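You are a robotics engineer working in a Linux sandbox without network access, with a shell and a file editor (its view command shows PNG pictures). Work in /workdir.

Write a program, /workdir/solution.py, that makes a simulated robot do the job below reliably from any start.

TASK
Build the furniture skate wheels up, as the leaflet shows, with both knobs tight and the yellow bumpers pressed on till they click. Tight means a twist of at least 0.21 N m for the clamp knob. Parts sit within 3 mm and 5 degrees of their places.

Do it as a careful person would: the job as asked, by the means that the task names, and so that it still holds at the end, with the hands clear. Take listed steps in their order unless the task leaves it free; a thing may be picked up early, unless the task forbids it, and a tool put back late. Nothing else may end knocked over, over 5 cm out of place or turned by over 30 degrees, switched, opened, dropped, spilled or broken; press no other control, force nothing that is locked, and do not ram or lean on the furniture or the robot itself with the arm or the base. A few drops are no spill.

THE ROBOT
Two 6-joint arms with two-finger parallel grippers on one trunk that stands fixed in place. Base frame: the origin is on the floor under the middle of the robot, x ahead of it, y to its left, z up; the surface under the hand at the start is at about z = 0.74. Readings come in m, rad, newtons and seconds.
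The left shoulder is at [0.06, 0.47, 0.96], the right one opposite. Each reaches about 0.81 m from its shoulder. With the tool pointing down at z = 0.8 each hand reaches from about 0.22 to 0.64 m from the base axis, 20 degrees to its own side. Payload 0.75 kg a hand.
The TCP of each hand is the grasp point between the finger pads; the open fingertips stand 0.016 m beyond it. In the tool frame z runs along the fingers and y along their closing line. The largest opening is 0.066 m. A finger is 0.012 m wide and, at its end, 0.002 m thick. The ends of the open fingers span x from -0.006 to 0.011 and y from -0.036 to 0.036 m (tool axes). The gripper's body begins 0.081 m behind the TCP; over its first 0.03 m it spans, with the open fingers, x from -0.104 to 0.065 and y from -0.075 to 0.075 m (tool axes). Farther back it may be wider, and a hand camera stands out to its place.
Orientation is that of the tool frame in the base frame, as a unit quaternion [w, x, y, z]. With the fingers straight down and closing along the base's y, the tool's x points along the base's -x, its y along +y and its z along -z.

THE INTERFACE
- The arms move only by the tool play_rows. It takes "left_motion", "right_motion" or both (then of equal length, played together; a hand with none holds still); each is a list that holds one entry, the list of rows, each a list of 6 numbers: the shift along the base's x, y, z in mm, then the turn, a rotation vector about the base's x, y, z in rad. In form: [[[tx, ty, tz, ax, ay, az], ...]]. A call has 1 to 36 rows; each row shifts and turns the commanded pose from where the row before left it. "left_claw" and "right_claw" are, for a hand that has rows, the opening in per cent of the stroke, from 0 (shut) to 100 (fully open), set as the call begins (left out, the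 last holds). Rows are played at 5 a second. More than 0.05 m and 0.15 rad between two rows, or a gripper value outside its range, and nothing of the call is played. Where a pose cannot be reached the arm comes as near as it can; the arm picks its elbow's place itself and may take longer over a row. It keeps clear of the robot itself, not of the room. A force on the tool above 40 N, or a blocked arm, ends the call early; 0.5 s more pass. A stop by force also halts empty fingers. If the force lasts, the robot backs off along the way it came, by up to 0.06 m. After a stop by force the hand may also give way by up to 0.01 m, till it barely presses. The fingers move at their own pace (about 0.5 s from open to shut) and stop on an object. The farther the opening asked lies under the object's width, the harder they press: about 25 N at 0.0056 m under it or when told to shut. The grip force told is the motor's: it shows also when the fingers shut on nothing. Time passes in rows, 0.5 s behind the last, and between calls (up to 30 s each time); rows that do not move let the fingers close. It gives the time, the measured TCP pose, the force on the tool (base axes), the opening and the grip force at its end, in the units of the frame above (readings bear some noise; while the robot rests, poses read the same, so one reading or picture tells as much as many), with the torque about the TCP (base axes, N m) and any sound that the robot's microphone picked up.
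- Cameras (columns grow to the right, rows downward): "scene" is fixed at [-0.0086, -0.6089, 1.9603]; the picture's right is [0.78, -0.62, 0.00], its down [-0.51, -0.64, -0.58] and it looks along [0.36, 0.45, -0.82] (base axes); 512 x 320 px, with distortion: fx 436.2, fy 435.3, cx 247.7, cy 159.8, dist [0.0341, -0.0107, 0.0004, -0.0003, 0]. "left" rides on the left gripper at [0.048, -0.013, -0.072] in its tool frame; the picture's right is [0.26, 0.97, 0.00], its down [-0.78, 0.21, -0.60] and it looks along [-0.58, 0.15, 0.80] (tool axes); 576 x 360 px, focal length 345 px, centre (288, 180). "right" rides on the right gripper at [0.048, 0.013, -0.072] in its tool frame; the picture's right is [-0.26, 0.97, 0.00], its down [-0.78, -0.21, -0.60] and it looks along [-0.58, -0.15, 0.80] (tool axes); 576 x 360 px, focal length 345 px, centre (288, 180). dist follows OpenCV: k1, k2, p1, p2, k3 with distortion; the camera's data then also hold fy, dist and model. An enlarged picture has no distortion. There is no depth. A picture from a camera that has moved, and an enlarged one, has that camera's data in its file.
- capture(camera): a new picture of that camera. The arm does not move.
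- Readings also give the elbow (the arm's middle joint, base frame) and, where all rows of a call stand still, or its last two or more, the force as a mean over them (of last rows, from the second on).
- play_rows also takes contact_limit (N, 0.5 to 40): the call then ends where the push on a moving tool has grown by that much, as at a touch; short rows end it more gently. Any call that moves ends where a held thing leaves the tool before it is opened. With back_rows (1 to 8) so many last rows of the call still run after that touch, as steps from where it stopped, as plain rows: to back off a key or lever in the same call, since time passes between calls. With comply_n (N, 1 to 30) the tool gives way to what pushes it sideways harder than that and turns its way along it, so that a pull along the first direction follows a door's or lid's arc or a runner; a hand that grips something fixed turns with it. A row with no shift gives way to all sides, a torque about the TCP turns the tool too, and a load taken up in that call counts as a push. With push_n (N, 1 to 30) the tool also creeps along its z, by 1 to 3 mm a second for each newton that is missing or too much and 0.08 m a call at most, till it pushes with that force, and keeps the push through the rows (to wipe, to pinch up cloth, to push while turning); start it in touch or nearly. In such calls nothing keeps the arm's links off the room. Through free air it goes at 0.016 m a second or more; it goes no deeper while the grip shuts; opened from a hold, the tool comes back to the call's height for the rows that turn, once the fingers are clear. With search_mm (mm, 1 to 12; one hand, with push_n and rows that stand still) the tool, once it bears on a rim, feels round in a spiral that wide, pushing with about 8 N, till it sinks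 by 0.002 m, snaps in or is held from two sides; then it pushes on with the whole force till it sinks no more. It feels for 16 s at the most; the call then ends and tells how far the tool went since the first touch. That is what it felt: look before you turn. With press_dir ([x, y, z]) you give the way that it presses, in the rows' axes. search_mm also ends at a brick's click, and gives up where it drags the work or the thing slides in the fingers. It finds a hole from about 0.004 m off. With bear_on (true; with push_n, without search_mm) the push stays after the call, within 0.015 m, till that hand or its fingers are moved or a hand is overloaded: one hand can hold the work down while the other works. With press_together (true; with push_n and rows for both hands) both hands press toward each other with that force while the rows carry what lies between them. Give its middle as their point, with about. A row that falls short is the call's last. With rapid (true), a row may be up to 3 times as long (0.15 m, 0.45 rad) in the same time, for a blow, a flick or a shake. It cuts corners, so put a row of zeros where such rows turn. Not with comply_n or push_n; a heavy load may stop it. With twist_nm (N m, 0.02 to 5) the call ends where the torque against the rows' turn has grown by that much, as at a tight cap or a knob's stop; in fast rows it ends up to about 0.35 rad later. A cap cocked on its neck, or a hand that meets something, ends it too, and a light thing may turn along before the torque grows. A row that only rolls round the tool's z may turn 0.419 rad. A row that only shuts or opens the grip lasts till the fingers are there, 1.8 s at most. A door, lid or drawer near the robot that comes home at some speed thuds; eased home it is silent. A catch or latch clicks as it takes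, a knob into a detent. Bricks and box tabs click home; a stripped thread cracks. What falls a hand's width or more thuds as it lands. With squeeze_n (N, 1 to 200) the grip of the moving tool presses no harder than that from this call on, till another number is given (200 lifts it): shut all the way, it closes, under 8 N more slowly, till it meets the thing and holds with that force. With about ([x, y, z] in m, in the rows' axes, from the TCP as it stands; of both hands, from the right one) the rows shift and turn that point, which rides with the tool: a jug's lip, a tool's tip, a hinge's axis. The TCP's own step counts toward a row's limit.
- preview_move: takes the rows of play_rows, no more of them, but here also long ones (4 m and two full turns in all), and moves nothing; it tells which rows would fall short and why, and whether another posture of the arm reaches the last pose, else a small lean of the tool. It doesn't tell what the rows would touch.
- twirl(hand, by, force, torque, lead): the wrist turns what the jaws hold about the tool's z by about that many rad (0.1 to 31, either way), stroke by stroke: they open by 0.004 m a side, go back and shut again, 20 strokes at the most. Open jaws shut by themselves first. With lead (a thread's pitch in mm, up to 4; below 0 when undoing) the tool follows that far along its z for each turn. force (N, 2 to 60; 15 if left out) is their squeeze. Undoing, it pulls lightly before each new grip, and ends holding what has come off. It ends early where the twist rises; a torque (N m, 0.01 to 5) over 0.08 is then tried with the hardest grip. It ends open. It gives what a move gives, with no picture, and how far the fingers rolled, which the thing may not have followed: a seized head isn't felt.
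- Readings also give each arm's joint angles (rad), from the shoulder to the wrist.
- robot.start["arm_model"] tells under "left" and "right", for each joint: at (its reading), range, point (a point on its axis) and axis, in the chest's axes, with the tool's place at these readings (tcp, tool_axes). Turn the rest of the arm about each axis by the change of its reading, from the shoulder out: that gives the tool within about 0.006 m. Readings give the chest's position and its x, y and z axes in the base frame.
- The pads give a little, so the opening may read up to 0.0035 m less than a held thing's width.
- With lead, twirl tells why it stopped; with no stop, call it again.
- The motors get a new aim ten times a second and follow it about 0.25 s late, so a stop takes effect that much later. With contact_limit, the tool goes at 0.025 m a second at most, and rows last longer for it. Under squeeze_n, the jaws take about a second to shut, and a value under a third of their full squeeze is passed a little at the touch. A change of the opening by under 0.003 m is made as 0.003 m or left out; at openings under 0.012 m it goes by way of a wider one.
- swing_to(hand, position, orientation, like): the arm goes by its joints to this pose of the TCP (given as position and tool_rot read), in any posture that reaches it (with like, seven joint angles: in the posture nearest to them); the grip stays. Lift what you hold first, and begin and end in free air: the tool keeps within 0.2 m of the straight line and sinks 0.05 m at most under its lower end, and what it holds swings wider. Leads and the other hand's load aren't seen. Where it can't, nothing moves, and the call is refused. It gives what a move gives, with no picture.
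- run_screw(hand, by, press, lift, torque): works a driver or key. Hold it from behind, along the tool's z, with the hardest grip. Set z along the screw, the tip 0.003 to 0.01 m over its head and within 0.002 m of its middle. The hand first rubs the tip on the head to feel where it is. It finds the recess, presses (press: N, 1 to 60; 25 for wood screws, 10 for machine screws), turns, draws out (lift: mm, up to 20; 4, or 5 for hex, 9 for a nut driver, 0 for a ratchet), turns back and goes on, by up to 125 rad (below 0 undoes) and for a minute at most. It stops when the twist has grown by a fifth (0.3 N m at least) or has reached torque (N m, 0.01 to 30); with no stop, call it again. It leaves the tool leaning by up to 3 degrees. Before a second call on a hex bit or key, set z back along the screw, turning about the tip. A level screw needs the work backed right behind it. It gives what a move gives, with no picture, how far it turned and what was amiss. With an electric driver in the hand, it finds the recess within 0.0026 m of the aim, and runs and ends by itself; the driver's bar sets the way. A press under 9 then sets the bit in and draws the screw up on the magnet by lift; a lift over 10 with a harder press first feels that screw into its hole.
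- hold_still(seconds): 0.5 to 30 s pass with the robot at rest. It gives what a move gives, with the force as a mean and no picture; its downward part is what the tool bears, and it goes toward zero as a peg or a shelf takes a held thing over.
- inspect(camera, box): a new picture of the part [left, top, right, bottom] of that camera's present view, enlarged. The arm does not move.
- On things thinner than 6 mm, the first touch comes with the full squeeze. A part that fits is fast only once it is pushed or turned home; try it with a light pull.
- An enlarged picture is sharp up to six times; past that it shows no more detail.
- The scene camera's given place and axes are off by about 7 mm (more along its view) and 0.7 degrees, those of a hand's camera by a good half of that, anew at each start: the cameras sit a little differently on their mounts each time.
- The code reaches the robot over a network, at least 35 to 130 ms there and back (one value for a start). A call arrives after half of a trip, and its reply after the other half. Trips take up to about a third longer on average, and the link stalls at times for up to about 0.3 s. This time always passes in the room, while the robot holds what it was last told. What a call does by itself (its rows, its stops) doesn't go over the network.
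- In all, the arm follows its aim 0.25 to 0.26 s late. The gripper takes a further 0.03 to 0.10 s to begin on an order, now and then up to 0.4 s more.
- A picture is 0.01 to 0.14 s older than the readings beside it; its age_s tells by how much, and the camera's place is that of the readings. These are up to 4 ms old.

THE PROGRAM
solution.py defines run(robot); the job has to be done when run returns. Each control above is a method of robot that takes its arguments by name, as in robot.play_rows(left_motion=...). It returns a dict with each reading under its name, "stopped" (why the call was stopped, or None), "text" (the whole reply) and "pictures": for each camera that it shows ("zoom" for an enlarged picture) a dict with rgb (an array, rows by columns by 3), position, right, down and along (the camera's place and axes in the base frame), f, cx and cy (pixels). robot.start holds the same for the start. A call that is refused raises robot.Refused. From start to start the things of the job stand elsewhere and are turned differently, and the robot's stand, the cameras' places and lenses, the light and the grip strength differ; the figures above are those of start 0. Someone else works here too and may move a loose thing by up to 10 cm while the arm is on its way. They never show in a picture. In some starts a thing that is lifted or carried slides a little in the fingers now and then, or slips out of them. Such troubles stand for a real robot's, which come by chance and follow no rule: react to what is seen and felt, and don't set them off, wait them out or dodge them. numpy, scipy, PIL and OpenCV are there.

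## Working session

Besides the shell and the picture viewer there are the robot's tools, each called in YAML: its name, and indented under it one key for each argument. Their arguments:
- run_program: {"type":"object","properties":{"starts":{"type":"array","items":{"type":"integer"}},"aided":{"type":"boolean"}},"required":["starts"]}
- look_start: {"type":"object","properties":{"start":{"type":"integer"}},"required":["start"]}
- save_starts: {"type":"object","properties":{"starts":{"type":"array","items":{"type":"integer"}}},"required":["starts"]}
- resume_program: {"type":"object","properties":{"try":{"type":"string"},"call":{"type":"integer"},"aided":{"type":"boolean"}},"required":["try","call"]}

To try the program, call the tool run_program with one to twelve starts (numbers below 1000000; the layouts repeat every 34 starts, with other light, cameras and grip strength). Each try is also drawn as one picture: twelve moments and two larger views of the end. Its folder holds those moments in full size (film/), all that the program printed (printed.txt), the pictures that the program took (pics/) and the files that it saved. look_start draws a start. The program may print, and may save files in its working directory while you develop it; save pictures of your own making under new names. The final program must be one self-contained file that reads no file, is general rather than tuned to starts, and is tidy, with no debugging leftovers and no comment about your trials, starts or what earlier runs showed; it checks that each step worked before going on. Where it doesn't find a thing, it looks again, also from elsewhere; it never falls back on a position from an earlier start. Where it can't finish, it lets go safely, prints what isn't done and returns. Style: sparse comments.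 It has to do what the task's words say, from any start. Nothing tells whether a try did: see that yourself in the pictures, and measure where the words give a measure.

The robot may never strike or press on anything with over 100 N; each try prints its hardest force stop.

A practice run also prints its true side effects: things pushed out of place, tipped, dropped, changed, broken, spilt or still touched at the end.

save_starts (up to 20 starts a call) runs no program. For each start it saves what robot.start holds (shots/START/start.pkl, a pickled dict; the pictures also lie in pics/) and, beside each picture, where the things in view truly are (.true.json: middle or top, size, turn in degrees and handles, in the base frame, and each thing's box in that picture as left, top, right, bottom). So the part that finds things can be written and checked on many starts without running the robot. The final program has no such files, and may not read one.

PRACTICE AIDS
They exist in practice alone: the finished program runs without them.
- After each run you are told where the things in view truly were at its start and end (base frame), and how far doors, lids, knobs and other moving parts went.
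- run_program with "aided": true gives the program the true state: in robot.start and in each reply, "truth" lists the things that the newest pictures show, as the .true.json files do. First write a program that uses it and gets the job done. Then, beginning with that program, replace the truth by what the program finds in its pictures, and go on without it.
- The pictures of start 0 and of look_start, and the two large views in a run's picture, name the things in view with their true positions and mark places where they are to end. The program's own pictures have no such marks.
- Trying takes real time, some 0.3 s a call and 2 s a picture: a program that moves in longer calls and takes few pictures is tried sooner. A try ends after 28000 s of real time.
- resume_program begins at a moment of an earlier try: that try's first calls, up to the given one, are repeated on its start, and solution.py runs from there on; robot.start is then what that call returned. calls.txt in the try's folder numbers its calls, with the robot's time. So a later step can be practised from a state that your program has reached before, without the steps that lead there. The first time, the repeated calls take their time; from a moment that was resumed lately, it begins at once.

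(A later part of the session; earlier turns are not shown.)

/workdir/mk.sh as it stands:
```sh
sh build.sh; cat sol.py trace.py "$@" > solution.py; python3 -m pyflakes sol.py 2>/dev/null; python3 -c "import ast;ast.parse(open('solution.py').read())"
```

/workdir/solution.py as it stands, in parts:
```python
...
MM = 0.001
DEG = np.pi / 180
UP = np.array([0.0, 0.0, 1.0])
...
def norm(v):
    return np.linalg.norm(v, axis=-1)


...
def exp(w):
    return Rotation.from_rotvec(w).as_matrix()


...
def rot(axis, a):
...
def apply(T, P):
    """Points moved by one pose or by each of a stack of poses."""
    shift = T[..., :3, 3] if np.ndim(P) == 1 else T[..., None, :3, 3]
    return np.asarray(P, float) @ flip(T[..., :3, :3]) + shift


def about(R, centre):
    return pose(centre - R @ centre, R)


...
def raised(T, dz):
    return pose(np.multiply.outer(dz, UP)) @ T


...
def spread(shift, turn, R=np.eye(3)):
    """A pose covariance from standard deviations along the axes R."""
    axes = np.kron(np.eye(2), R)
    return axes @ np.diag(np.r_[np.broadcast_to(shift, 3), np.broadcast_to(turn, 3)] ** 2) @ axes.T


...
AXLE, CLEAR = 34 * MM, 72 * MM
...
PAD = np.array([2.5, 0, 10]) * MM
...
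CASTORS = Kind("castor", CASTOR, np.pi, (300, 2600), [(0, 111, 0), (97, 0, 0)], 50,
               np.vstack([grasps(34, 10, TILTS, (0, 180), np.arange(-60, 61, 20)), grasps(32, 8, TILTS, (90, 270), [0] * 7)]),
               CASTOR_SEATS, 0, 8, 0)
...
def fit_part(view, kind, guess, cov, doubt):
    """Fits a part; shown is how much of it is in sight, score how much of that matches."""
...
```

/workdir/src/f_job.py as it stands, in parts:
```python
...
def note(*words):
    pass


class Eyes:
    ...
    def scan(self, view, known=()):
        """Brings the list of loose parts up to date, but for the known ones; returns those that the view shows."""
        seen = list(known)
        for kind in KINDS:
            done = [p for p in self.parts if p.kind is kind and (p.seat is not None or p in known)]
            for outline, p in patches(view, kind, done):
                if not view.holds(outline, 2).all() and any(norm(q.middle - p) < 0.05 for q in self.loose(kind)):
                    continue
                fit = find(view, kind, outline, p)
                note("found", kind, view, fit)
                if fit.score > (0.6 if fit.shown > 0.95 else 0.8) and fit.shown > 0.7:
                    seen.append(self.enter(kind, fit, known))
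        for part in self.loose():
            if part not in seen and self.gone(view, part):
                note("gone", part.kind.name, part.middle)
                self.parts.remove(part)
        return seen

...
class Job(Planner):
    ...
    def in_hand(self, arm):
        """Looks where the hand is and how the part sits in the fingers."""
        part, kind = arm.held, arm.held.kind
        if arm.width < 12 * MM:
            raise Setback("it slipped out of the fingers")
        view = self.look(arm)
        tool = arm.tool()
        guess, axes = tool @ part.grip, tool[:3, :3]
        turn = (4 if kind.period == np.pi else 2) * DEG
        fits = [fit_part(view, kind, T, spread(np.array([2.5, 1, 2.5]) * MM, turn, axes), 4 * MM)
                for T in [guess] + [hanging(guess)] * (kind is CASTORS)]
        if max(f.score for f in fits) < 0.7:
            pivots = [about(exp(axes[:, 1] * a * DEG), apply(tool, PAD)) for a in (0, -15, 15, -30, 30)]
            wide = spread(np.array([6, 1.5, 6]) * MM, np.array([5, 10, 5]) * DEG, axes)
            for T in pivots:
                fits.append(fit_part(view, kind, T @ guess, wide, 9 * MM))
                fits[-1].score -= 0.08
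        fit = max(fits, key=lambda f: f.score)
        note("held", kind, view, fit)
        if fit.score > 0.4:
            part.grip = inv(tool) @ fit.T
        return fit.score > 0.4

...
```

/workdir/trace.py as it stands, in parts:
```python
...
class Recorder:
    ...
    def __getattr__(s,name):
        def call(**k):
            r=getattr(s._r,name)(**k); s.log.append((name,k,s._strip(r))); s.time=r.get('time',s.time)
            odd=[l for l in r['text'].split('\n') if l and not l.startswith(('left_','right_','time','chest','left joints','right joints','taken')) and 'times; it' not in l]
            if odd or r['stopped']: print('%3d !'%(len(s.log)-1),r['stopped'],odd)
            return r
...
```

```bash
cd /workdir; python3 - <<'E'
s=open('src/f_job.py').read()
s=s.replace("""                if fit.score > (0.6 if fit.shown > 0.95 else 0.8) and fit.shown > 0.7:
""","""                clash = any(norm(q.middle - apply(fit.T, kind.middle)) < 32 * MM for q in seen if q.kind is not kind)
                if fit.score > (0.6 if fit.shown > 0.95 else 0.8) and fit.shown > 0.7 and not clash:
""")
open('src/f_job.py','w').write(s)
s=open('trace.py').read()
s=s.replace("        def call(**k):\n","        def call(**k):\n            if sum(l[0]=='capture' for l in s.log)>MAXPICS: raise RuntimeError('dev cap')\n")
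s=s.replace("BLANK=1","MAXPICS=130")
open('trace.py','w').write(s)
E
sh mk.sh; cp solution.py v/sol_a.py; (python3 sim.py 1 > v/sim1.txt 2>&1 & python3 sim.py 4 slip:castor move:keeper_bar slide:clamp_knob slip:bumper > v/sim4.txt 2>&1; wait);  grep -E '^[a-zA-Z*]' v/sim1.txt v/sim4.txt | head -30; tail -12 v/sim4.txt | cut -c1-150
```

```text
v/sim1.txt:Traceback (most recent call last):
v/sim1.txt:m.Setback: a bumper could not be fitted
v/sim1.txt:calls 966 pics 127 time 1147 cpu 223
v/sim1.txt:RESULT 1 +++++++bbb++ calls 965
v/sim4.txt:** slip
v/sim4.txt:castor: it left the tool
v/sim4.txt:castor: it has shifted too far in the fingers
v/sim4.txt:castor: it has shifted too far in the fingers
v/sim4.txt:castor: it has shifted too far in the fingers
v/sim4.txt:castor: it has shifted too far in the fingers
v/sim4.txt:castor: it has shifted too far in the fingers
v/sim4.txt:castor: it has shifted too far in the fingers
v/sim4.txt:castor: it has shifted too far in the fingers
v/sim4.txt:castor: it has shifted too far in the fingers
v/sim4.txt:castor: it has shifted too far in the fingers
v/sim4.txt:castor: it has shifted too far in the fingers
v/sim4.txt:castor: it has shifted too far in the fingers
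v/sim4.txt:castor: it has shifted too far in the fingers
v/sim4.txt:castor: it has shifted too far in the fingers
v/sim4.txt:castor: it has shifted too far in the fingers
v/sim4.txt:castor: it has shifted too far in the fingers
v/sim4.txt:castor: it has shifted too far in the fingers
v/sim4.txt:castor: it has shifted too far in the fingers
v/sim4.txt:castor: it has shifted too far in the fingers
v/sim4.txt:castor: it has shifted too far in the fingers
v/sim4.txt:castor: it has shifted too far in the fingers
v/sim4.txt:castor: it has shifted too far in the fingers
v/sim4.txt:castor: it has shifted too far in the fingers
v/sim4.txt:Traceback (most recent call last):
v/sim4.txt:RuntimeError: dev cap
  File "solution.py", line 612, in follow
    stopped = self.send(goals, **options)
  File "solution.py", line 577, in send
    reply = self.take(self.robot.play_rows(**{self.side + "_motion": [batch.tolist()]}, **options))
                      ~~~~~~~~~~~~~~~~~~~~^^^^^^^^^^^^^^^^^^^^^^^^^^^^^^^^^^^^^^^^^^^^^^^^^^^^^^^^
  File "solution.py", line 1600, in call
    if sum(l[0]=='capture' for l in s.log)>MAXPICS: raise RuntimeError('dev cap')
                                                    ^^^^^^^^^^^^^^^^^^^^^^^^^^^^^
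RuntimeError: dev cap

calls 603 pics 131 time 814 cpu 172
RESULT 4 cc++kkbbbbcc calls 579
```

```bash
cd /workdir; n=$(grep -n 'slip' v/sim4.txt | head -1 | cut -d: -f1); sed -n "$n,\$p" v/sim4.txt | grep -v look | cut -c1-175 | head -70 | grep -vE 'step|eased|width' | head -44;  n=$(grep -n 'PLAN bumper' v/sim1.txt | sed -n 2p | cut -d: -f1); sed -n "$n,$((n+36))p" v/sim1.txt | grep -vE 'look|step' | cut -c1-140
```

```text
** slip
 26 ! it left the tool []
castor: it left the tool
 29  42.0   found castor sc 1.00 n 131 shown 1.00 at [-15.3 -235.4 -21.0] yaw 0 lean 0.2 x [0.0 -0.1 0.0 -0.0 0.2 0.0]
 29  42.0   found bumper sc 1.00 n 32 shown 1.00 at [-184.9 -238.1 -17.7] yaw 0 lean 89.7 x [0.1 -0.1 -0.1 0.0 -0.3 0.2]
 29  42.0   found bumper sc 1.00 n 35 shown 1.00 at [-105.0 -225.0 -21.1] yaw -2 lean 0.1 x [0.0 0.1 -0.1 0.1 0.0 -1.9]
 29  42.0 PLAN castor [64.0 -85.0 0.0] right cost 0.5 from [-15.3 -235.4 -21.0]  lean 25 q [  24   30  108  -27   22 -135] -> lean 25 q [  35   51   62  -19   49 -137]
 31  43.6   refit castor sc 1.00 n 221 shown 1.00 at [-15.3 -235.4 -21.0] yaw 0 lean 0.1 x [-0.0 -0.0 0.0 -0.0 -0.1 0.0]
 31  43.6   found bumper sc 1.00 n 55 shown 1.00 at [-105.0 -225.0 -21.1] yaw 1 lean 0.2 x [-0.0 0.0 -0.1 -0.2 0.0 1.3]
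 37  50.6   held castor sc 0.99 n 254 shown 1.00 at [63.9 -84.7 48.5] yaw 0 lean 0.1 x [-0.1 0.0 0.1 -0.0 0.0 0.0]
 39  52.8   held castor sc 0.99 n 254 shown 1.00 at [64.0 -84.9 20.0] yaw 0 lean 0.0 x [0.0 -0.0 0.0 0.0 0.0 0.0]
 39  52.8   part off [-0.0 -0.1 0.0 0.0 0.0 -0.0]
 47  60.6   refit castor sc 1.00 n 220 shown 1.00 at [64.0 -85.0 0.0] yaw -0 lean 0.0 x [-0.3 -0.2 -0.0 -0.0 -0.1 -0.0]
 47  60.6 PLAN castor [-64.0 -85.0 0.0] right cost 0.8 from [86.0 -251.0 -21.0]  lean 25 q [  23   50   68  -28   55 -158] -> lean 15 q [  42   35   88  -14   46 -132]
 49  62.4   refit castor sc 0.99 n 202 shown 1.00 at [86.0 -251.0 -20.9] yaw 10 lean 0.1 x [-0.0 -0.0 0.1 0.0 0.0 -0.0]
 55  69.6   held castor sc 0.62 n 125 shown 1.00 at [-64.0 -84.2 47.8] yaw -0 lean 1.0 x [-0.1 0.0 -0.1 0.9 -0.0 -0.2]
 57  71.8   held castor sc 0.61 n 122 shown 1.00 at [-64.0 -83.8 20.0] yaw -0 lean 2.0 x [-0.0 -0.0 0.0 2.0 0.0 -0.0]
 57  71.8   part off [0.0 -1.2 0.0 -2.0 0.0 0.0]
 60  75.4   held castor sc 0.63 n 126 shown 1.00 at [-64.0 -85.1 20.0] yaw 0 lean 0.2 x [0.0 0.0 0.0 -0.2 -0.0 0.0]
 60  75.4   part off [0.0 0.1 -0.0 0.2 0.0 -0.0]
 68  83.2   refit castor sc 0.99 n 190 shown 1.00 at [-64.0 -85.0 -0.1] yaw 0 lean 0.0 x [-0.3 -0.4 0.1 0.3 0.1 0.0]
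 68  83.2 PLAN castor [64.0 85.0 0.0] left cost 1.8 from [-14.8 235.1 -20.8]  lean 35 q [-42  39  93  49  32  98] -> lean 40 q [-43  61  45  18  38 119]
 71  89.0   refit castor sc 1.00 n 193 shown 1.00 at [-15.0 235.0 -21.0] yaw 0 lean 0.0 x [-0.1 -0.0 -0.2 -0.1 0.0 -0.0]
 71  89.0   found bumper sc 1.00 n 60 shown 1.00 at [-105.0 225.0 -21.1] yaw -1 lean 0.1 x [-0.0 0.0 -0.1 -0.0 -0.1 -0.9]
 77  96.0   held castor sc 0.49 n 111 shown 1.00 at [65.9 83.2 49.6] yaw 0 lean 3.0 x [0.0 0.0 -0.1 -3.0 -0.1 -0.0]
 79  98.2   held castor sc 0.58 n 134 shown 1.00 at [63.8 81.0 20.2] yaw -0 lean 6.8 x [-0.1 0.0 -0.0 -6.8 0.2 -0.1]
 79  98.2   part off [0.2 4.0 -0.2 6.8 -0.1 0.1]
 82 101.8   held castor sc 0.90 n 250 shown 1.00 at [64.2 78.9 20.5] yaw 0 lean 10.2 x [0.0 -0.0 -0.0 -10.2 -0.1 0.0]
 82 101.8   part off [-0.2 6.1 -0.5 10.2 0.1 -0.0]
castor: it has shifted too far in the fingers
 92 114.6   refit castor sc 1.00 n 197 shown 1.00 at [-15.7 235.0 -20.9] yaw -0 lean 0.1 x [-0.5 0.1 0.0 -0.1 0.0 -0.0]
 92 114.6 PLAN castor [64.0 85.0 0.0] left cost 2.0 from [-14.8 394.0 -21.0]  lean 35 q [-27  60  50  21  99  36] -> lean 40 q [-43  61  45  18  38 118]
 94 118.8   refit castor sc 1.00 n 195 shown 1.00 at [-15.1 394.0 -20.9] yaw 114 lean 0.0 x [-0.2 0.0 0.1 -0.1 0.1 -0.0]
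102 130.0   held castor sc 0.50 n 114 shown 1.00 at [64.3 83.0 49.0] yaw 0 lean 3.9 x [0.0 0.3 -0.1 -3.9 -0.1 0.0]
104 132.2   held castor sc 0.59 n 135 shown 1.00 at [63.8 81.5 20.2] yaw 0 lean 6.0 x [-0.1 0.0 -0.0 -6.0 0.2 0.0]
104 132.2   part off [0.2 3.5 -0.2 6.0 -0.2 -0.0]
107 135.8   held castor sc 0.91 n 250 shown 1.00 at [64.1 79.1 20.5] yaw -0 lean 9.9 x [0.0 -0.0 0.0 -9.9 -0.1 0.0]
107 135.8   part off [-0.1 5.9 -0.5 9.9 0.0 0.0]
castor: it has shifted too far in the fingers
117 150.6   refit castor sc 1.00 n 195 shown 1.00 at [-15.3 394.2 -21.0] yaw 114 lean 0.1 x [-0.2 0.1 -0.0 -0.1 -0.1 0.1]
117 150.6 PLAN castor [64.0 85.0 0.0] left cost 2.8 from [-15.7 235.0 -20.9]  lean 35 q [-42  39  93  49  32  98] -> lean 40 q [-43  61  45  18  38 118]
119 154.6   refit castor sc 1.00 n 195 shown 1.00 at [-15.7 235.0 -21.0] yaw -0 lean 0.0 x [-0.1 -0.0 -0.1 -0.0 -0.0 -0.0]
119 154.6   found bumper sc 1.00 n 60 shown 1.00 at [-105.1 225.0 -21.2] yaw 1 lean 0.0 x [-0.0 -0.0 -0.2 -0.0 0.0 1.0]
125 161.6   held castor sc 0.50 n 115 shown 1.00 at [64.5 82.1 49.0] yaw -0 lean 4.6 x [0.0 -0.1 0.1 -4.5 -0.1 -0.1]
358 536.6 PLAN bumper [-87.0 137.0 0.0] left cost 0.5 from [-172.4 373.3 -34.7]  lean 20 q [-15  30 112 -10  54 -22] -> lean 20 q [-34  44  
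360 540.6   refit bumper sc 0.86 n 57 shown 1.00 at [-172.2 371.5 -24.7] yaw 0 lean 3.2 x [0.7 -2.1 10.0 1.5 3.0 0.5]
360 540.6   face 0.9936597881898992 1.0
362 543.0   eased miss [0.1 -0.2 0.0 0.0 0.0 -0.1] F [0, 0, 0] M [0.0, 0.0, 0.0] w 53.0 roll 0.00
363 543.8   width 0.034
366 548.0   held bumper sc 0.74 n 49 shown 0.97 at [-85.9 136.7 51.3] yaw 45 lean 0.5 x [0.7 -0.2 -1.8 -0.0 0.6 0.2]
368 550.2   held bumper sc 0.73 n 48 shown 0.97 at [-87.0 137.0 24.3] yaw 45 lean 0.2 x [-0.0 -0.0 0.0 -0.0 0.1 0.2]
368 550.2   part off [-0.0 0.0 0.2 0.1 -0.2 -0.0]
376 557.8   held bumper sc 0.74 n 48 shown 0.97 at [-87.8 137.3 35.5] yaw 45 lean 0.6 x [-0.0 0.0 -0.0 -0.1 0.2 0.2]
379 561.2   held bumper sc 0.74 n 49 shown 0.97 at [-87.1 137.1 24.5] yaw 46 lean 0.3 x [-0.0 -0.0 0.0 0.2 0.3 0.1]
379 561.2   part off [0.1 -0.1 0.0 -0.2 -0.2 0.0]
387 568.8   held bumper sc 0.76 n 48 shown 0.97 at [-87.7 137.2 35.6] yaw 46 lean 0.2 x [0.0 -0.0 0.0 -0.5 -0.2 0.1]
390 572.2   held bumper sc 0.74 n 49 shown 0.97 at [-87.1 137.1 24.4] yaw 46 lean 0.5 x [-0.0 0.0 -0.0 0.4 0.3 0.0]
390 572.2   part off [0.1 -0.1 0.1 -0.3 -0.3 0.0]
```

```bash
cd /workdir; python3 - <<'E'
s=open('src/f_job.py').read()
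old=s[s.index("        if max(f.score for f in fits) < 0.7:"):s.index("        fit = max(fits, key=lambda f: f.score)\n        note(\"held\"")]
new='''        if max(f.score for f in fits) < 0.85:
            guesses = [about(exp(axes[:, 1] * a * DEG), apply(tool, PAD)) @ guess for a in (0, -15, 15, -30, 30)]
            guesses += [guess @ about(rot(0, a * DEG), UP * AXLE) if kind is CASTORS else raised(guess, a * 0.6 * MM)
                        for a in (-10, 10)]
            for T in guesses:
                fits.append(fit_part(view, kind, T, spread(np.array([6, 1.5, 6]) * MM, 2 * turn, axes), 9 * MM))
                fits[-1].score -= 0.08
'''
s=s.replace(old,new)
open('src/f_job.py','w').write(s)
E
sh mk.sh; cp solution.py v/sol_a.py
```

```text
(no output)
```

run_program:
  starts: [1,5,9]

```text
start 1: the program ran to its end; ended at 1368 s after 823 calls; force stops 1, the hardest at 40 N; side effects: none; picture: runs/014_start1/film.png
truly, at the start (base frame, m): castor middle [0.52, 0.215, 0.775], turned -90.0 degrees; castor middle [0.654, 0.25, 0.775], turned 108.0 degrees; castor middle [0.52, -0.255, 0.775], turned -90.0 degrees; castor middle [0.647, -0.332, 0.775], turned -104.0 degrees; keeper bar middle [0.562, 0.375, 0.76], turned 71.0 degrees; keeper bar middle [0.514, -0.395, 0.76], turned 73.0 degrees; corner bumper middle [0.398, 0.215, 0.764], turned -145.0 degrees; corner bumper middle [0.364, 0.352, 0.757], turned -180.0 degrees; corner bumper middle [0.43, -0.245, 0.764], turned 90.0 degrees; corner bumper middle [0.357, -0.333, 0.75], turned 144.0 degrees; clamp knob middle [0.667, 0.321, 0.767], turned -139.0 degrees; clamp knob middle [0.597, -0.41, 0.767], turned 86.0 degrees; castor wheel middle [0.52, 0.215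, 0.788], turned to 0.0 degrees (shut 0.0, open 360.0); skate deck middle [0.535, -0.02, 0.777], turned -90.0 degrees; skate job board middle [0.535, -0.02, 0.752], turned -90.0 degrees; castor wheel middle [0.654, 0.25, 0.788], turned to -0.0 degrees (shut 0.0, open 360.0)
truly, at the end (base frame, m): castor middle [0.599, 0.065, 0.796], turned -90.0 degrees; castor middle [0.471, 0.066, 0.796], turned 90.0 degrees; castor middle [0.47, -0.104, 0.796], turned -90.0 degrees; castor middle [0.598, -0.104, 0.796], turned -90.0 degrees; keeper bar middle [0.535, 0.065, 0.784], turned -91.0 degrees; keeper bar middle [0.535, -0.104, 0.784], turned 89.0 degrees; corner bumper middle [0.622, 0.117, 0.785], turned -133.0 degrees; corner bumper middle [0.448, 0.118, 0.785], turned -127.0 degrees; corner bumper middle [0.447, -0.156, 0.785], turned 108.0 degrees; corner bumper middle [0.621, -0.157, 0.785], turned 44.0 degrees; clamp knob middle [0.535, 0.065, 0.803], turned 136.0 degrees; clamp knob middle [0.534, -0.105, 0.803], turned 79.0 degrees; orange t-shirt middle [0.521, -0.621, 0.772], its own corners (two of the hem, then the upper outer ends) [[0.436, -0.635, 0.742], [0.513, -0.617, 0.741], [0.569, -0.719, 0.741], [0.464, -0.547, 0.741]], the middle of its top edge [0.611, -0.649, 0.742], 20% lying open; towel middle [0.522, 0.636, 0.761], its own corners [[0.486, 0.609, 0.743], [0.572, 0.531, 0.743], [0.551, 0.792, 0.745], [0.388, 0.637, 0.744]], 30% lying open; castor wheel middle [0.47, -0.104, 0.809], turned to 1.3 degrees (shut 0.0, open 360.0); castor wheel middle [0.471, 0.066, 0.809], turned to 1.4 degrees (shut 0.0, open 360.0)
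truly, parts that move: castor wheel turns from 0 (shut) to 360 (open) degrees: 0 at the start, 0 to 0 on the way, -0 at the end; castor wheel turns from 0 (shut) to 360 (open) degrees: -0 at the start, -0 to 0.2 on the way, 0.2 at the end; castor wheel turns from 0 (shut) to 360 (open) degrees: 0 at the start, 0 to 0 on the way, -0 at the end; castor wheel turns from 0 (shut) to 360 (open) degrees: 0 at the start, 0 to 0 on the way, 0 at the end; castor wheel turns from 0 (shut) to 360 (open) degrees: 2.3 at the start, 2.3 to 2.3 on the way, 2.3 at the end; castor wheel turns from 0 (shut) to 360 (open) degrees: 2.5 at the start, 2.5 to 2.5 on the way, 2.5 at the end; castor wheel turns from 0 (shut) to 360 (open) degrees: 2.5 at the start, 2.5 to 2.5 on the way, 2.5 at the end; castor wheel turns from 0 (shut) to 360 (open) degrees: 2.5 at the start, 2.5 to 2.5 on the way, 2.5 at the end
bumper: it has shifted too far in the fingers
bumper: it has shifted too far in the fingers
bumper: it has shifted too far in the fingers
bumper: it has shifted too far in the fingers
bumper: it has shifted too far in the fingers
bumper: it has shifted too far in the fingers
calls 824 pics 106 time 1368 cpu 61

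start 5: the program ran to its end; ended at 1124 s after 702 calls; force stops 2, the hardest at 40 N; side effects: none; picture: runs/014_start5/film.png
truly, at the start (base frame, m): castor middle [0.52, 0.165, 0.775], turned -90.0 degrees; castor middle [0.63, 0.165, 0.775], turned -90.0 degrees; castor middle [0.52, -0.305, 0.775], turned -90.0 degrees; castor middle [0.63, -0.305, 0.775], turned -90.0 degrees; keeper bar middle [0.663, 0.233, 0.76], turned -86.0 degrees; keeper bar middle [0.647, -0.489, 0.76], turned -47.0 degrees; corner bumper middle [0.4, 0.17, 0.764], turned 147.0 degrees; corner bumper middle [0.485, 0.265, 0.764], turned 108.0 degrees; corner bumper middle [0.347, -0.317, 0.75], turned 29.0 degrees; corner bumper middle [0.405, -0.439, 0.764], turned -102.0 degrees; clamp knob middle [0.533, 0.359, 0.767], turned -115.0 degrees; clamp knob middle [0.512, -0.483, 0.767], turned -163.0 degrees; castor wheel middle [0.52, -0.305, 0.788], turned to -0.0 degrees (shut 0.0, open 360.0); castor wheel middle [0.52, 0.165, 0.788], turned to 0.0 degrees (shut 0.0, open 360.0); skate deck middle [0.535, -0.07, 0.777], turned -90.0 degrees; castor wheel middle [0.63, -0.305, 0.788], turned to -0.0 degrees (shut 0.0, open 360.0)
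truly, at the end (base frame, m): castor middle [0.47, 0.016, 0.796], turned -90.0 degrees; castor middle [0.597, 0.016, 0.796], turned -90.0 degrees; castor middle [0.598, -0.153, 0.796], turned -90.0 degrees; castor middle [0.469, -0.153, 0.796], turned -90.0 degrees; keeper bar middle [0.533, 0.016, 0.784], turned -90.0 degrees; keeper bar middle [0.535, -0.153, 0.784], turned -90.0 degrees; corner bumper middle [0.4, 0.17, 0.764], turned 147.0 degrees; corner bumper middle [0.484, 0.265, 0.764], turned 108.0 degrees; corner bumper middle [0.347, -0.317, 0.75], turned 29.0 degrees; corner bumper middle [0.405, -0.439, 0.764], turned -102.0 degrees; clamp knob middle [0.534, 0.016, 0.803], turned 168.0 degrees; clamp knob middle [0.534, -0.154, 0.803], turned -177.0 degrees; castor wheel middle [0.597, 0.016, 0.809], turned to 14.1 degrees (shut 0.0, open 360.0); castor wheel middle [0.47, 0.016, 0.809], turned to 0.8 degrees (shut 0.0, open 360.0); skate deck middle [0.534, -0.069, 0.777], turned -90.0 degrees; skate job board middle [0.535, -0.069, 0.752], turned -90.0 degrees
truly, parts that move: castor wheel turns from 0 (shut) to 360 (open) degrees: -0 at the start, -0.7 to -0 on the way, -0.7 at the end; castor wheel turns from 0 (shut) to 360 (open) degrees: 0 at the start, 0 to 0.9 on the way, 0.9 at the end; castor wheel turns from 0 (shut) to 360 (open) degrees: -0 at the start, -0 to -0 on the way, -0 at the end; castor wheel turns from 0 (shut) to 360 (open) degrees: -0 at the start, -0 to -0 on the way, -0 at the end; castor wheel turns from 0 (shut) to 360 (open) degrees: -0.6 at the start, -0.6 to -0.6 on the way, -0.6 at the end; castor wheel turns from 0 (shut) to 360 (open) degrees: -1.2 at the start, -1.2 to -1.2 on the way, -1.2 at the end; castor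 wheel turns from 0 (shut) to 360 (open) degrees: -1.2 at the start, -1.2 to -1.2 on the way, -1.2 at the end; castor wheel turns from 0 (shut) to 360 (open) degrees: -1.2 at the start, -1.2 to -1.2 on the way, -1.2 at the end
clamp knob: it is no longer where it was
clamp knob: it has come off its stud
clamp knob: it has come off its stud
clamp knob: it has come off its stud
clamp knob: it has come off its stud

    Job(robot).build()
    ~~~~~~~~~~~~~~~~^^
  File "solution.py", line 1559, in build
    raise Setback("a %s could not be fitted" % kind.name)
<run_path>.Setback: a clamp knob could not be fitted

calls 703 pics 98 time 1124 cpu 69

start 9: the program ran to its end; ended at 381 s after 265 calls; force stops 0; side effects: none; picture: runs/014_start9/film.png
truly, at the start (base frame, m): castor middle [0.512, 0.212, 0.775], turned -145.0 degrees; castor middle [0.63, 0.215, 0.775], turned -90.0 degrees; castor middle [0.52, -0.255, 0.775], turned -90.0 degrees; castor middle [0.704, -0.348, 0.772], turned -20.0 degrees; keeper bar middle [0.624, 0.315, 0.76], turned 167.0 degrees; keeper bar middle [0.604, -0.271, 0.76], turned 156.0 degrees; corner bumper middle [0.43, 0.205, 0.764], turned 90.0 degrees; corner bumper middle [0.361, 0.342, 0.75], turned -135.0 degrees; corner bumper middle [0.43, -0.245, 0.764], turned 90.0 degrees; corner bumper middle [0.354, -0.321, 0.75], turned -123.0 degrees; clamp knob middle [0.62, 0.397, 0.767], turned -158.0 degrees; clamp knob middle [0.533, -0.434, 0.767], turned 87.0 degrees; castor wheel middle [0.52, -0.255, 0.788], turned to -0.0 degrees (shut 0.0, open 360.0); castor wheel middle [0.512, 0.212, 0.788], turned to -0.0 degrees (shut 0.0, open 360.0); skate deck middle [0.535, -0.02, 0.777], turned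 -90.0 degrees; skate job board middle [0.535, -0.02, 0.752], turned -90.0 degrees
truly, at the end (base frame, m): castor middle [0.471, 0.065, 0.796], turned 90.0 degrees; castor middle [0.599, 0.065, 0.796], turned -90.0 degrees; castor middle [0.599, -0.105, 0.796], turned -90.0 degrees; castor middle [0.472, -0.104, 0.796], turned 90.0 degrees; keeper bar middle [0.535, 0.064, 0.784], turned -90.0 degrees; keeper bar middle [0.536, -0.104, 0.784], turned 89.0 degrees; corner bumper middle [0.43, 0.205, 0.764], turned 90.0 degrees; corner bumper middle [0.361, 0.342, 0.75], turned -135.0 degrees; corner bumper middle [0.43, -0.245, 0.764], turned 90.0 degrees; corner bumper middle [0.354, -0.321, 0.75], turned -123.0 degrees; clamp knob middle [0.62, 0.397, 0.767], turned -157.0 degrees; clamp knob middle [0.535, -0.105, 0.81], turned 69.0 degrees; castor wheel middle [0.599, -0.105, 0.809], turned to -0.6 degrees (shut 0.0, open 360.0); castor wheel middle [0.472, -0.104, 0.809], turned to -41.8 degrees (shut 0.0, open 360.0); skate deck middle [0.535, -0.02, 0.777], turned -90.0 degrees; skate job board middle [0.535, -0.02, 0.752], turned -90.0 degrees
truly, parts that move: castor wheel turns from 0 (shut) to 360 (open) degrees: -0 at the start, -0 to -0 on the way, -0 at the end; castor wheel turns from 0 (shut) to 360 (open) degrees: -0 at the start, -0.5 to -0 on the way, -0.5 at the end; castor wheel turns from 0 (shut) to 360 (open) degrees: -0 at the start, -0 to -0 on the way, 0 at the end; castor wheel turns from 0 (shut) to 360 (open) degrees: -6.8 at the start, -6.8 to -6.7 on the way, -6.7 at the end; castor wheel turns from 0 (shut) to 360 (open) degrees: -0 at the start, -0 to -0 on the way, -0 at the end; castor wheel turns from 0 (shut) to 360 (open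) degrees: 0.4 at the start, 0.4 to 0.4 on the way, 0.4 at the end; castor wheel turns from 0 (shut) to 360 (open) degrees: -0.3 at the start, -0.7 to 1.9 on the way, -0.6 at the end; castor wheel turns from 0 (shut) to 360 (open) degrees: -0.6 at the start, -0.6 to -0.6 on the way, -0.6 at the end
clamp knob: it has come off its stud
clamp knob: it has come off its stud
clamp knob: it has come off its stud
clamp knob: it has come off its stud
clamp knob: it has come off its stud

    Job(robot).build()
    ~~~~~~~~~~~~~~~~^^
  File "solution.py", line 1559, in build
    raise Setback("a %s could not be fitted" % kind.name)
<run_path>.Setback: a clamp knob could not be fitted

calls 266 pics 58 time 381 cpu 42
```

```bash
cd /workdir; n=$(grep -n 'PLAN clamp' runs/014_start1/trace.txt | head -1 | cut -d: -f1); sed -n "$n,\$p" runs/014_start1/trace.txt | grep -vE 'look|eased' | cut -c1-135 | head -90
```

```text
153 216.1 PLAN clamp knob [0.0 -85.0 15.0] right cost 0.4 from [61.8 -390.0 -21.0]  lean 20 q [  4  38  90  11  33 152] -> lean 20 q [ 
156 227.1   refit clamp knob sc 1.00 n 49 shown 1.00 at [60.2 -390.6 -23.5] yaw 26 lean 1.5 x [-1.2 -0.4 -2.5 -0.7 1.3 1.0]
160 232.2   width 0.0301
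163 236.7   held clamp knob sc 0.78 n 42 shown 1.00 at [3.6 -84.9 65.4] yaw 62 lean 0.8 x [0.7 1.4 2.5 1.5 0.7 1.6]
165 239.5   held clamp knob sc 0.78 n 41 shown 1.00 at [-1.8 -86.7 37.6] yaw 61 lean 1.0 x [0.1 0.1 0.3 0.3 0.7 -0.1]
165 239.5   part off [1.8 1.7 0.9 -0.1 -1.0 -0.0]
166 240.9   step [0.6 0.1 -11.9] asked 11.6
167 242.0   step [0.4 -0.6 -8.2] asked 7.6
168 243.0   step [1.1 -0.4 -2.2] asked 3.6
169 244.1   step [0.8 -0.2 -1.3] asked -0.4
170 245.1   step [0.8 -0.4 -1.3] asked -2.6
170 245.1   start 10
174 249.8   refit clamp knob sc 0.85 n 42 shown 1.00 at [-0.6 -84.9 23.5] yaw 50 lean 1.7 x [0.5 -0.2 -0.0 -0.2 1.3 -0.3]
175 257.6   sweep right 120 4.999999999999992
176 257.6   refit clamp knob sc 0.68 n 45 shown 1.00 at [-0.7 -85.6 22.8] yaw 51 lean 1.7 x [-0.2 -0.9 -0.7 0.5 -0.4 1.0]
180 266.8   stroke miss [0.7 0.4 -0.3 -0.1 0.1 0.2] F [-17.4, -14.4, -0.2] M [0.22, 0.0, 0.05] w 30.0 roll 0.03
186 280.5   stroke miss [2.2 -0.1 0.3 0.1 0.2 -0.0] F [-12.1, -9.7, 0.7] M [0.12, -0.14, 0.06] w 30.0 roll 0.04
192 296.0   stroke miss [2.4 0.1 4.9 0.1 -0.4 -0.2] F [-20.3, -17.2, -0.7] M [0.12, -0.05, 0.08] w 30.0 roll 0.07
195 301.6   refit clamp knob sc 0.64 n 45 shown 1.00 at [-0.4 -85.7 21.8] yaw 56 lean 1.6 x [-0.0 -0.2 -1.0 0.3 -1.0 5.0]
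199 310.3   stroke miss [1.5 0.2 -0.5 0.2 0.0 0.1] F [-17.6, -14.6, -0.8] M [0.36, -0.21, 0.04] w 30.0 roll -0.00
205 324.6   stroke miss [1.4 0.1 5.6 0.1 -0.5 0.0] F [-20.8, -16.7, -0.6] M [0.27, -0.17, 0.04] w 30.0 roll 0.01
214 341.7   stroke miss [2.5 -0.4 4.4 0.2 -0.2 0.0] F [-20.3, -16.5, -0.1] M [0.39, -0.17, 0.02] w 30.0 roll -0.02
217 347.0   refit clamp knob sc 0.64 n 43 shown 1.00 at [-0.4 -85.5 20.4] yaw 56 lean 1.5 x [0.1 0.2 -1.5 -0.1 0.1 -0.6]
222 357.3   stroke miss [1.1 0.7 2.4 0.3 0.0 -0.3] F [-16.8, -13.3, -0.3] M [0.36, -0.15, 0.07] w 30.0 roll 0.03
229 373.7   stroke miss [0.2 1.3 4.5 -0.1 -0.0 -0.2] F [-13.9, -10.9, -1.9] M [0.3, -0.11, 0.05] w 30.0 roll 0.02
235 387.9   stroke miss [0.7 1.1 -1.0 -0.2 0.2 -0.2] F [-20.1, -16.0, 0.2] M [0.28, -0.19, 0.05] w 30.0 roll 0.02
238 393.3   refit clamp knob sc 0.58 n 39 shown 1.00 at [-0.2 -85.4 19.2] yaw 56 lean 2.0 x [-0.0 -0.1 -1.2 0.6 -0.5 0.5]
clamp knob: it has come off its stud
241 399.5   sweep right 120 4.999999999999992
242 399.5   refit clamp knob sc 0.68 n 45 shown 1.00 at [-0.3 -85.4 19.4] yaw 57 lean 2.1 x [0.0 -0.1 -0.9 0.7 -0.4 0.9]
247 410.6   stroke miss [-0.3 1.6 3.1 -0.2 0.2 0.0] F [0.3, -1.9, -1.0] M [0.05, 0.07, 0.05] w 30.0 roll 0.05
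253 425.0   stroke miss [1.7 0.8 3.9 0.1 -0.5 -0.1] F [-19.3, -14.8, 0.5] M [0.23, -0.04, 0.08] w 30.0 roll 0.06
258 437.8   stroke miss [0.9 0.9 -0.4 0.0 0.4 -0.2] F [-18.4, -14.5, 0.0] M [0.34, -0.18, 0.02] w 30.0 roll -0.02
261 443.0   refit clamp knob sc 0.62 n 42 shown 1.00 at [-0.2 -85.4 18.1] yaw 55 lean 2.4 x [-0.1 -0.0 -1.3 0.2 -0.3 -1.3]
clamp knob: it has come off its stud
264 449.2   sweep right 120 4.999999999999992
265 449.2   refit clamp knob sc 0.71 n 45 shown 1.00 at [-0.3 -85.3 18.3] yaw 56 lean 2.6 x [0.0 -0.0 -1.1 0.4 0.1 -1.0]
269 459.5   stroke miss [0.4 1.1 -1.7 -0.0 -0.1 0.2] F [-20.3, -17.1, 2.7] M [0.19, -0.18, 0.06] w 30.0 roll 0.04
276 474.1   stroke miss [0.6 0.9 -1.1 0.1 -0.6 0.2] F [-23.2, -17.8, 0.1] M [0.33, -0.15, 0.05] w 30.0 roll 0.02
284 489.7   stroke miss [0.0 1.2 0.3 0.2 -0.2 0.2] F [-7.4, -6.5, -0.2] M [0.2, 0.04, 0.03] w 30.0 roll 0.01
287 494.9   refit clamp knob sc 0.69 n 46 shown 1.00 at [-0.3 -85.2 17.0] yaw 56 lean 3.1 x [-0.0 -0.1 -1.4 0.6 -0.1 -0.1]
292 506.0   stroke miss [0.1 1.6 6.4 -0.1 -0.2 -0.1] F [-18.2, -15.7, -2.4] M [0.17, -0.15, 0.05] w 30.0 roll 0.03
298 520.6   stroke miss [0.9 1.1 1.3 0.7 0.0 -0.1] F [-20.8, -16.8, -3.4] M [0.37, -0.13, 0.1] w 30.0 roll 0.06
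304 534.4   stroke miss [1.4 0.5 2.8 0.5 -0.6 -0.6] F [-0.1, -0.9, -0.8] M [-0.04, 0.29, 0.15] w 30.0 roll 0.16
306 536.6   twist miss [0.2 0.1 -0.2 0.0 0.0 -1.0] F [-17.5, -15.1, -4.5] M [0.03, 0.15, 0.18] w 29.5 roll 0.18
307 537.4   twist miss [0.1 0.2 -0.1 0.0 0.3 -1.0] F [-7.3, -6.5, -4.7] M [0.03, 0.1, 0.21] w 29.5 roll 0.21
308 538.2   twist miss [0.2 0.2 -0.2 -0.1 0.3 -1.4] F [-10.2, -8.5, -5.0] M [-0.05, 0.05, 0.19] w 29.5 roll 0.20
309 539.0   twist miss [0.0 0.2 -0.2 0.1 0.1 -1.0] F [-2.6, -2.3, -3.1] M [0.07, 0.27, 0.26] w 29.5 roll 0.27
310 539.9   twist miss [0.0 0.2 -0.2 0.1 -0.0 -1.2] F [-22.9, -18.0, -6.3] M [0.36, -0.55, 0.24] w 29.5 roll 0.18
311 540.7   twist miss [-0.1 0.1 -0.2 0.3 -0.2 -1.2] F [-12.2, -10.0, -4.0] M [0.34, -0.04, 0.29] w 29.5 roll 0.26
312 541.6   twist miss [-0.1 0.2 -0.2 0.1 0.1 -1.4] F [-19.3, -17.1, -6.5] M [0.38, -0.53, 0.29] w 29.5 roll 0.23
313 542.5   twist miss [-0.1 0.2 -0.3 0.2 -0.2 -1.5] F [-21.7, -18.8, -5.9] M [0.41, -0.55, 0.35] w 29.5 roll 0.29
316 548.1   refit clamp knob sc 0.57 n 38 shown 1.00 at [-0.2 -85.5 16.1] yaw 36 lean 3.0 x [0.0 -0.2 -0.9 -0.1 1.0 -20.0]
clamp knob: it has come off its stud
319 554.1   sweep right 120 4.999999999999992
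320 554.1   refit clamp knob sc 0.67 n 42 shown 1.00 at [-0.0 -85.3 16.3] yaw 35 lean 3.4 x [0.1 -0.2 -0.7 0.3 0.7 -20.3]
325 566.8   stroke miss [0.8 0.9 0.9 0.5 -0.1 -0.9] F [-20.3, -18.0, -0.4] M [0.27, -0.13, 0.23] w 30.4 roll 0.20
327 569.0   twist miss [0.0 -0.0 -0.1 0.3 0.3 -1.7] F [-10.9, -10.2, -2.8] M [0.51, -0.06, 0.36] w 30.0 roll 0.31
328 569.8   twist miss [-0.0 -0.1 -0.0 0.4 -0.0 -2.1] F [-0.9, -2.8, 1.6] M [-0.23, 0.14, 0.38] w 30.0 roll 0.41
329 570.6   twist miss [-0.1 0.0 -0.1 0.2 0.2 -2.3] F [-5.8, -7.0, -1.0] M [0.0, 0.13, 0.39] w 30.0 roll 0.39
330 571.5   twist miss [-0.1 0.1 -0.1 0.2 0.1 -2.3] F [-20.6, -17.5, -2.9] M [0.11, -0.44, 0.46] w 30.0 roll 0.43
331 572.3   twist miss [-0.0 0.2 -0.1 0.2 0.0 -2.1] F [-19.9, -17.5, -3.5] M [0.45, -0.23, 0.47] w 30.0 roll 0.42
332 573.1   twist miss [-0.1 0.1 -0.2 0.4 0.0 -2.7] F [-20.1, -18.3, -2.9] M [0.1, -0.01, 0.52] w 30.0 roll 0.51
335 575.5   refit clamp knob sc 0.65 n 43 shown 1.00 at [0.1 -83.6 16.2] yaw 20 lean 3.1 x [-0.3 2.0 -0.1 -0.5 -0.5 -15.3]
335 575.5 PLAN clamp knob [0.0 85.0 15.0] left cost 0.4 from [131.4 341.7 -20.9]  lean 24 q [-16  51  67   9  38 161] -> lean 25 q [-43
338 582.9   refit clamp knob sc 0.94 n 46 shown 1.00 at [131.5 340.9 -23.2] yaw 41 lean 0.2 x [-0.1 -0.8 -2.2 0.2 -0.0 -0.4]
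343 588.8   width 0.0294
346 593.0   held clamp knob sc 0.82 n 40 shown 0.97 at [1.1 86.9 63.4] yaw 14 lean 1.4 x [0.4 -0.1 1.7 -0.1 -0.9 -0.3]
349 596.8   held clamp knob sc 0.81 n 39 shown 0.97 at [1.1 85.2 41.8] yaw 14 lean 0.3 x [-0.0 0.0 0.4 -0.0 -0.2 -0.0]
349 596.8   part off [-1.1 -0.2 -3.3 -0.1 0.3 -0.0]
350 598.4   step [0.4 -0.8 -11.8] asked 12.8
351 599.4   step [0.6 -0.7 -6.6] asked 8.8
352 600.4   step [-0.8 1.2 -5.7] asked 4.8
353 601.4   step [-1.6 1.7 -3.9] asked 0.8
354 602.5   step [-2.0 2.5 -3.5] asked -2.6
356 603.9   held clamp knob sc 0.74 n 37 shown 0.97 at [4.5 79.1 49.4] yaw 15 lean 2.4 x [0.2 -0.0 -0.0 -0.3 -1.5 0.4]
359 608.0   held clamp knob sc 0.69 n 35 shown 0.98 at [2.1 82.7 40.1] yaw 15 lean 1.8 x [0.1 -0.0 0.4 -0.8 -1.1 -0.0]
359 608.0   part off [-2.1 2.3 -1.6 1.2 1.4 -0.0]
360 609.8   step [0.0 0.1 -12.9] asked 14.1
361 610.8   step [1.1 -1.0 -5.5] asked 10.1
362 611.9   step [0.2 -0.6 -5.5] asked 6.1
363 612.9   step [-0.2 -0.1 -0.9] asked 2.1
364 613.9   step [-0.5 0.1 -0.7] asked -1.9
365 614.9   step [-0.5 0.2 -0.7] asked -2.6
365 614.9   start 0
368 618.6   refit clamp knob sc 0.96 n 47 shown 1.00 at [0.1 85.4 23.3] yaw 15 lean 1.0 x [-0.4 0.6 0.6 -0.2 0.1 0.5]
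369 626.5   sweep left 120 19.999999999999993
370 626.5   refit clamp knob sc 0.88 n 40 shown 0.84 at [-1.1 85.3 23.0] yaw 14 lean 1.1 x [-1.4 -0.2 -0.3 0.2 -0.3 -1.0]
374 636.1   stroke miss [1.5 -0.0 4.2 0.1 -0.3 0.2] F [-19.1, 12.0, -0.1] M [-0.03, -0.2, 0.11] w 30.7 roll 0.03
382 653.6   stroke miss [1.9 -2.1 8.3 -0.5 -0.6 0.4] F [-20.2, 12.2, -1.0] M [-0.03, -0.28, 0.13] w 30.4 roll 0.03
```

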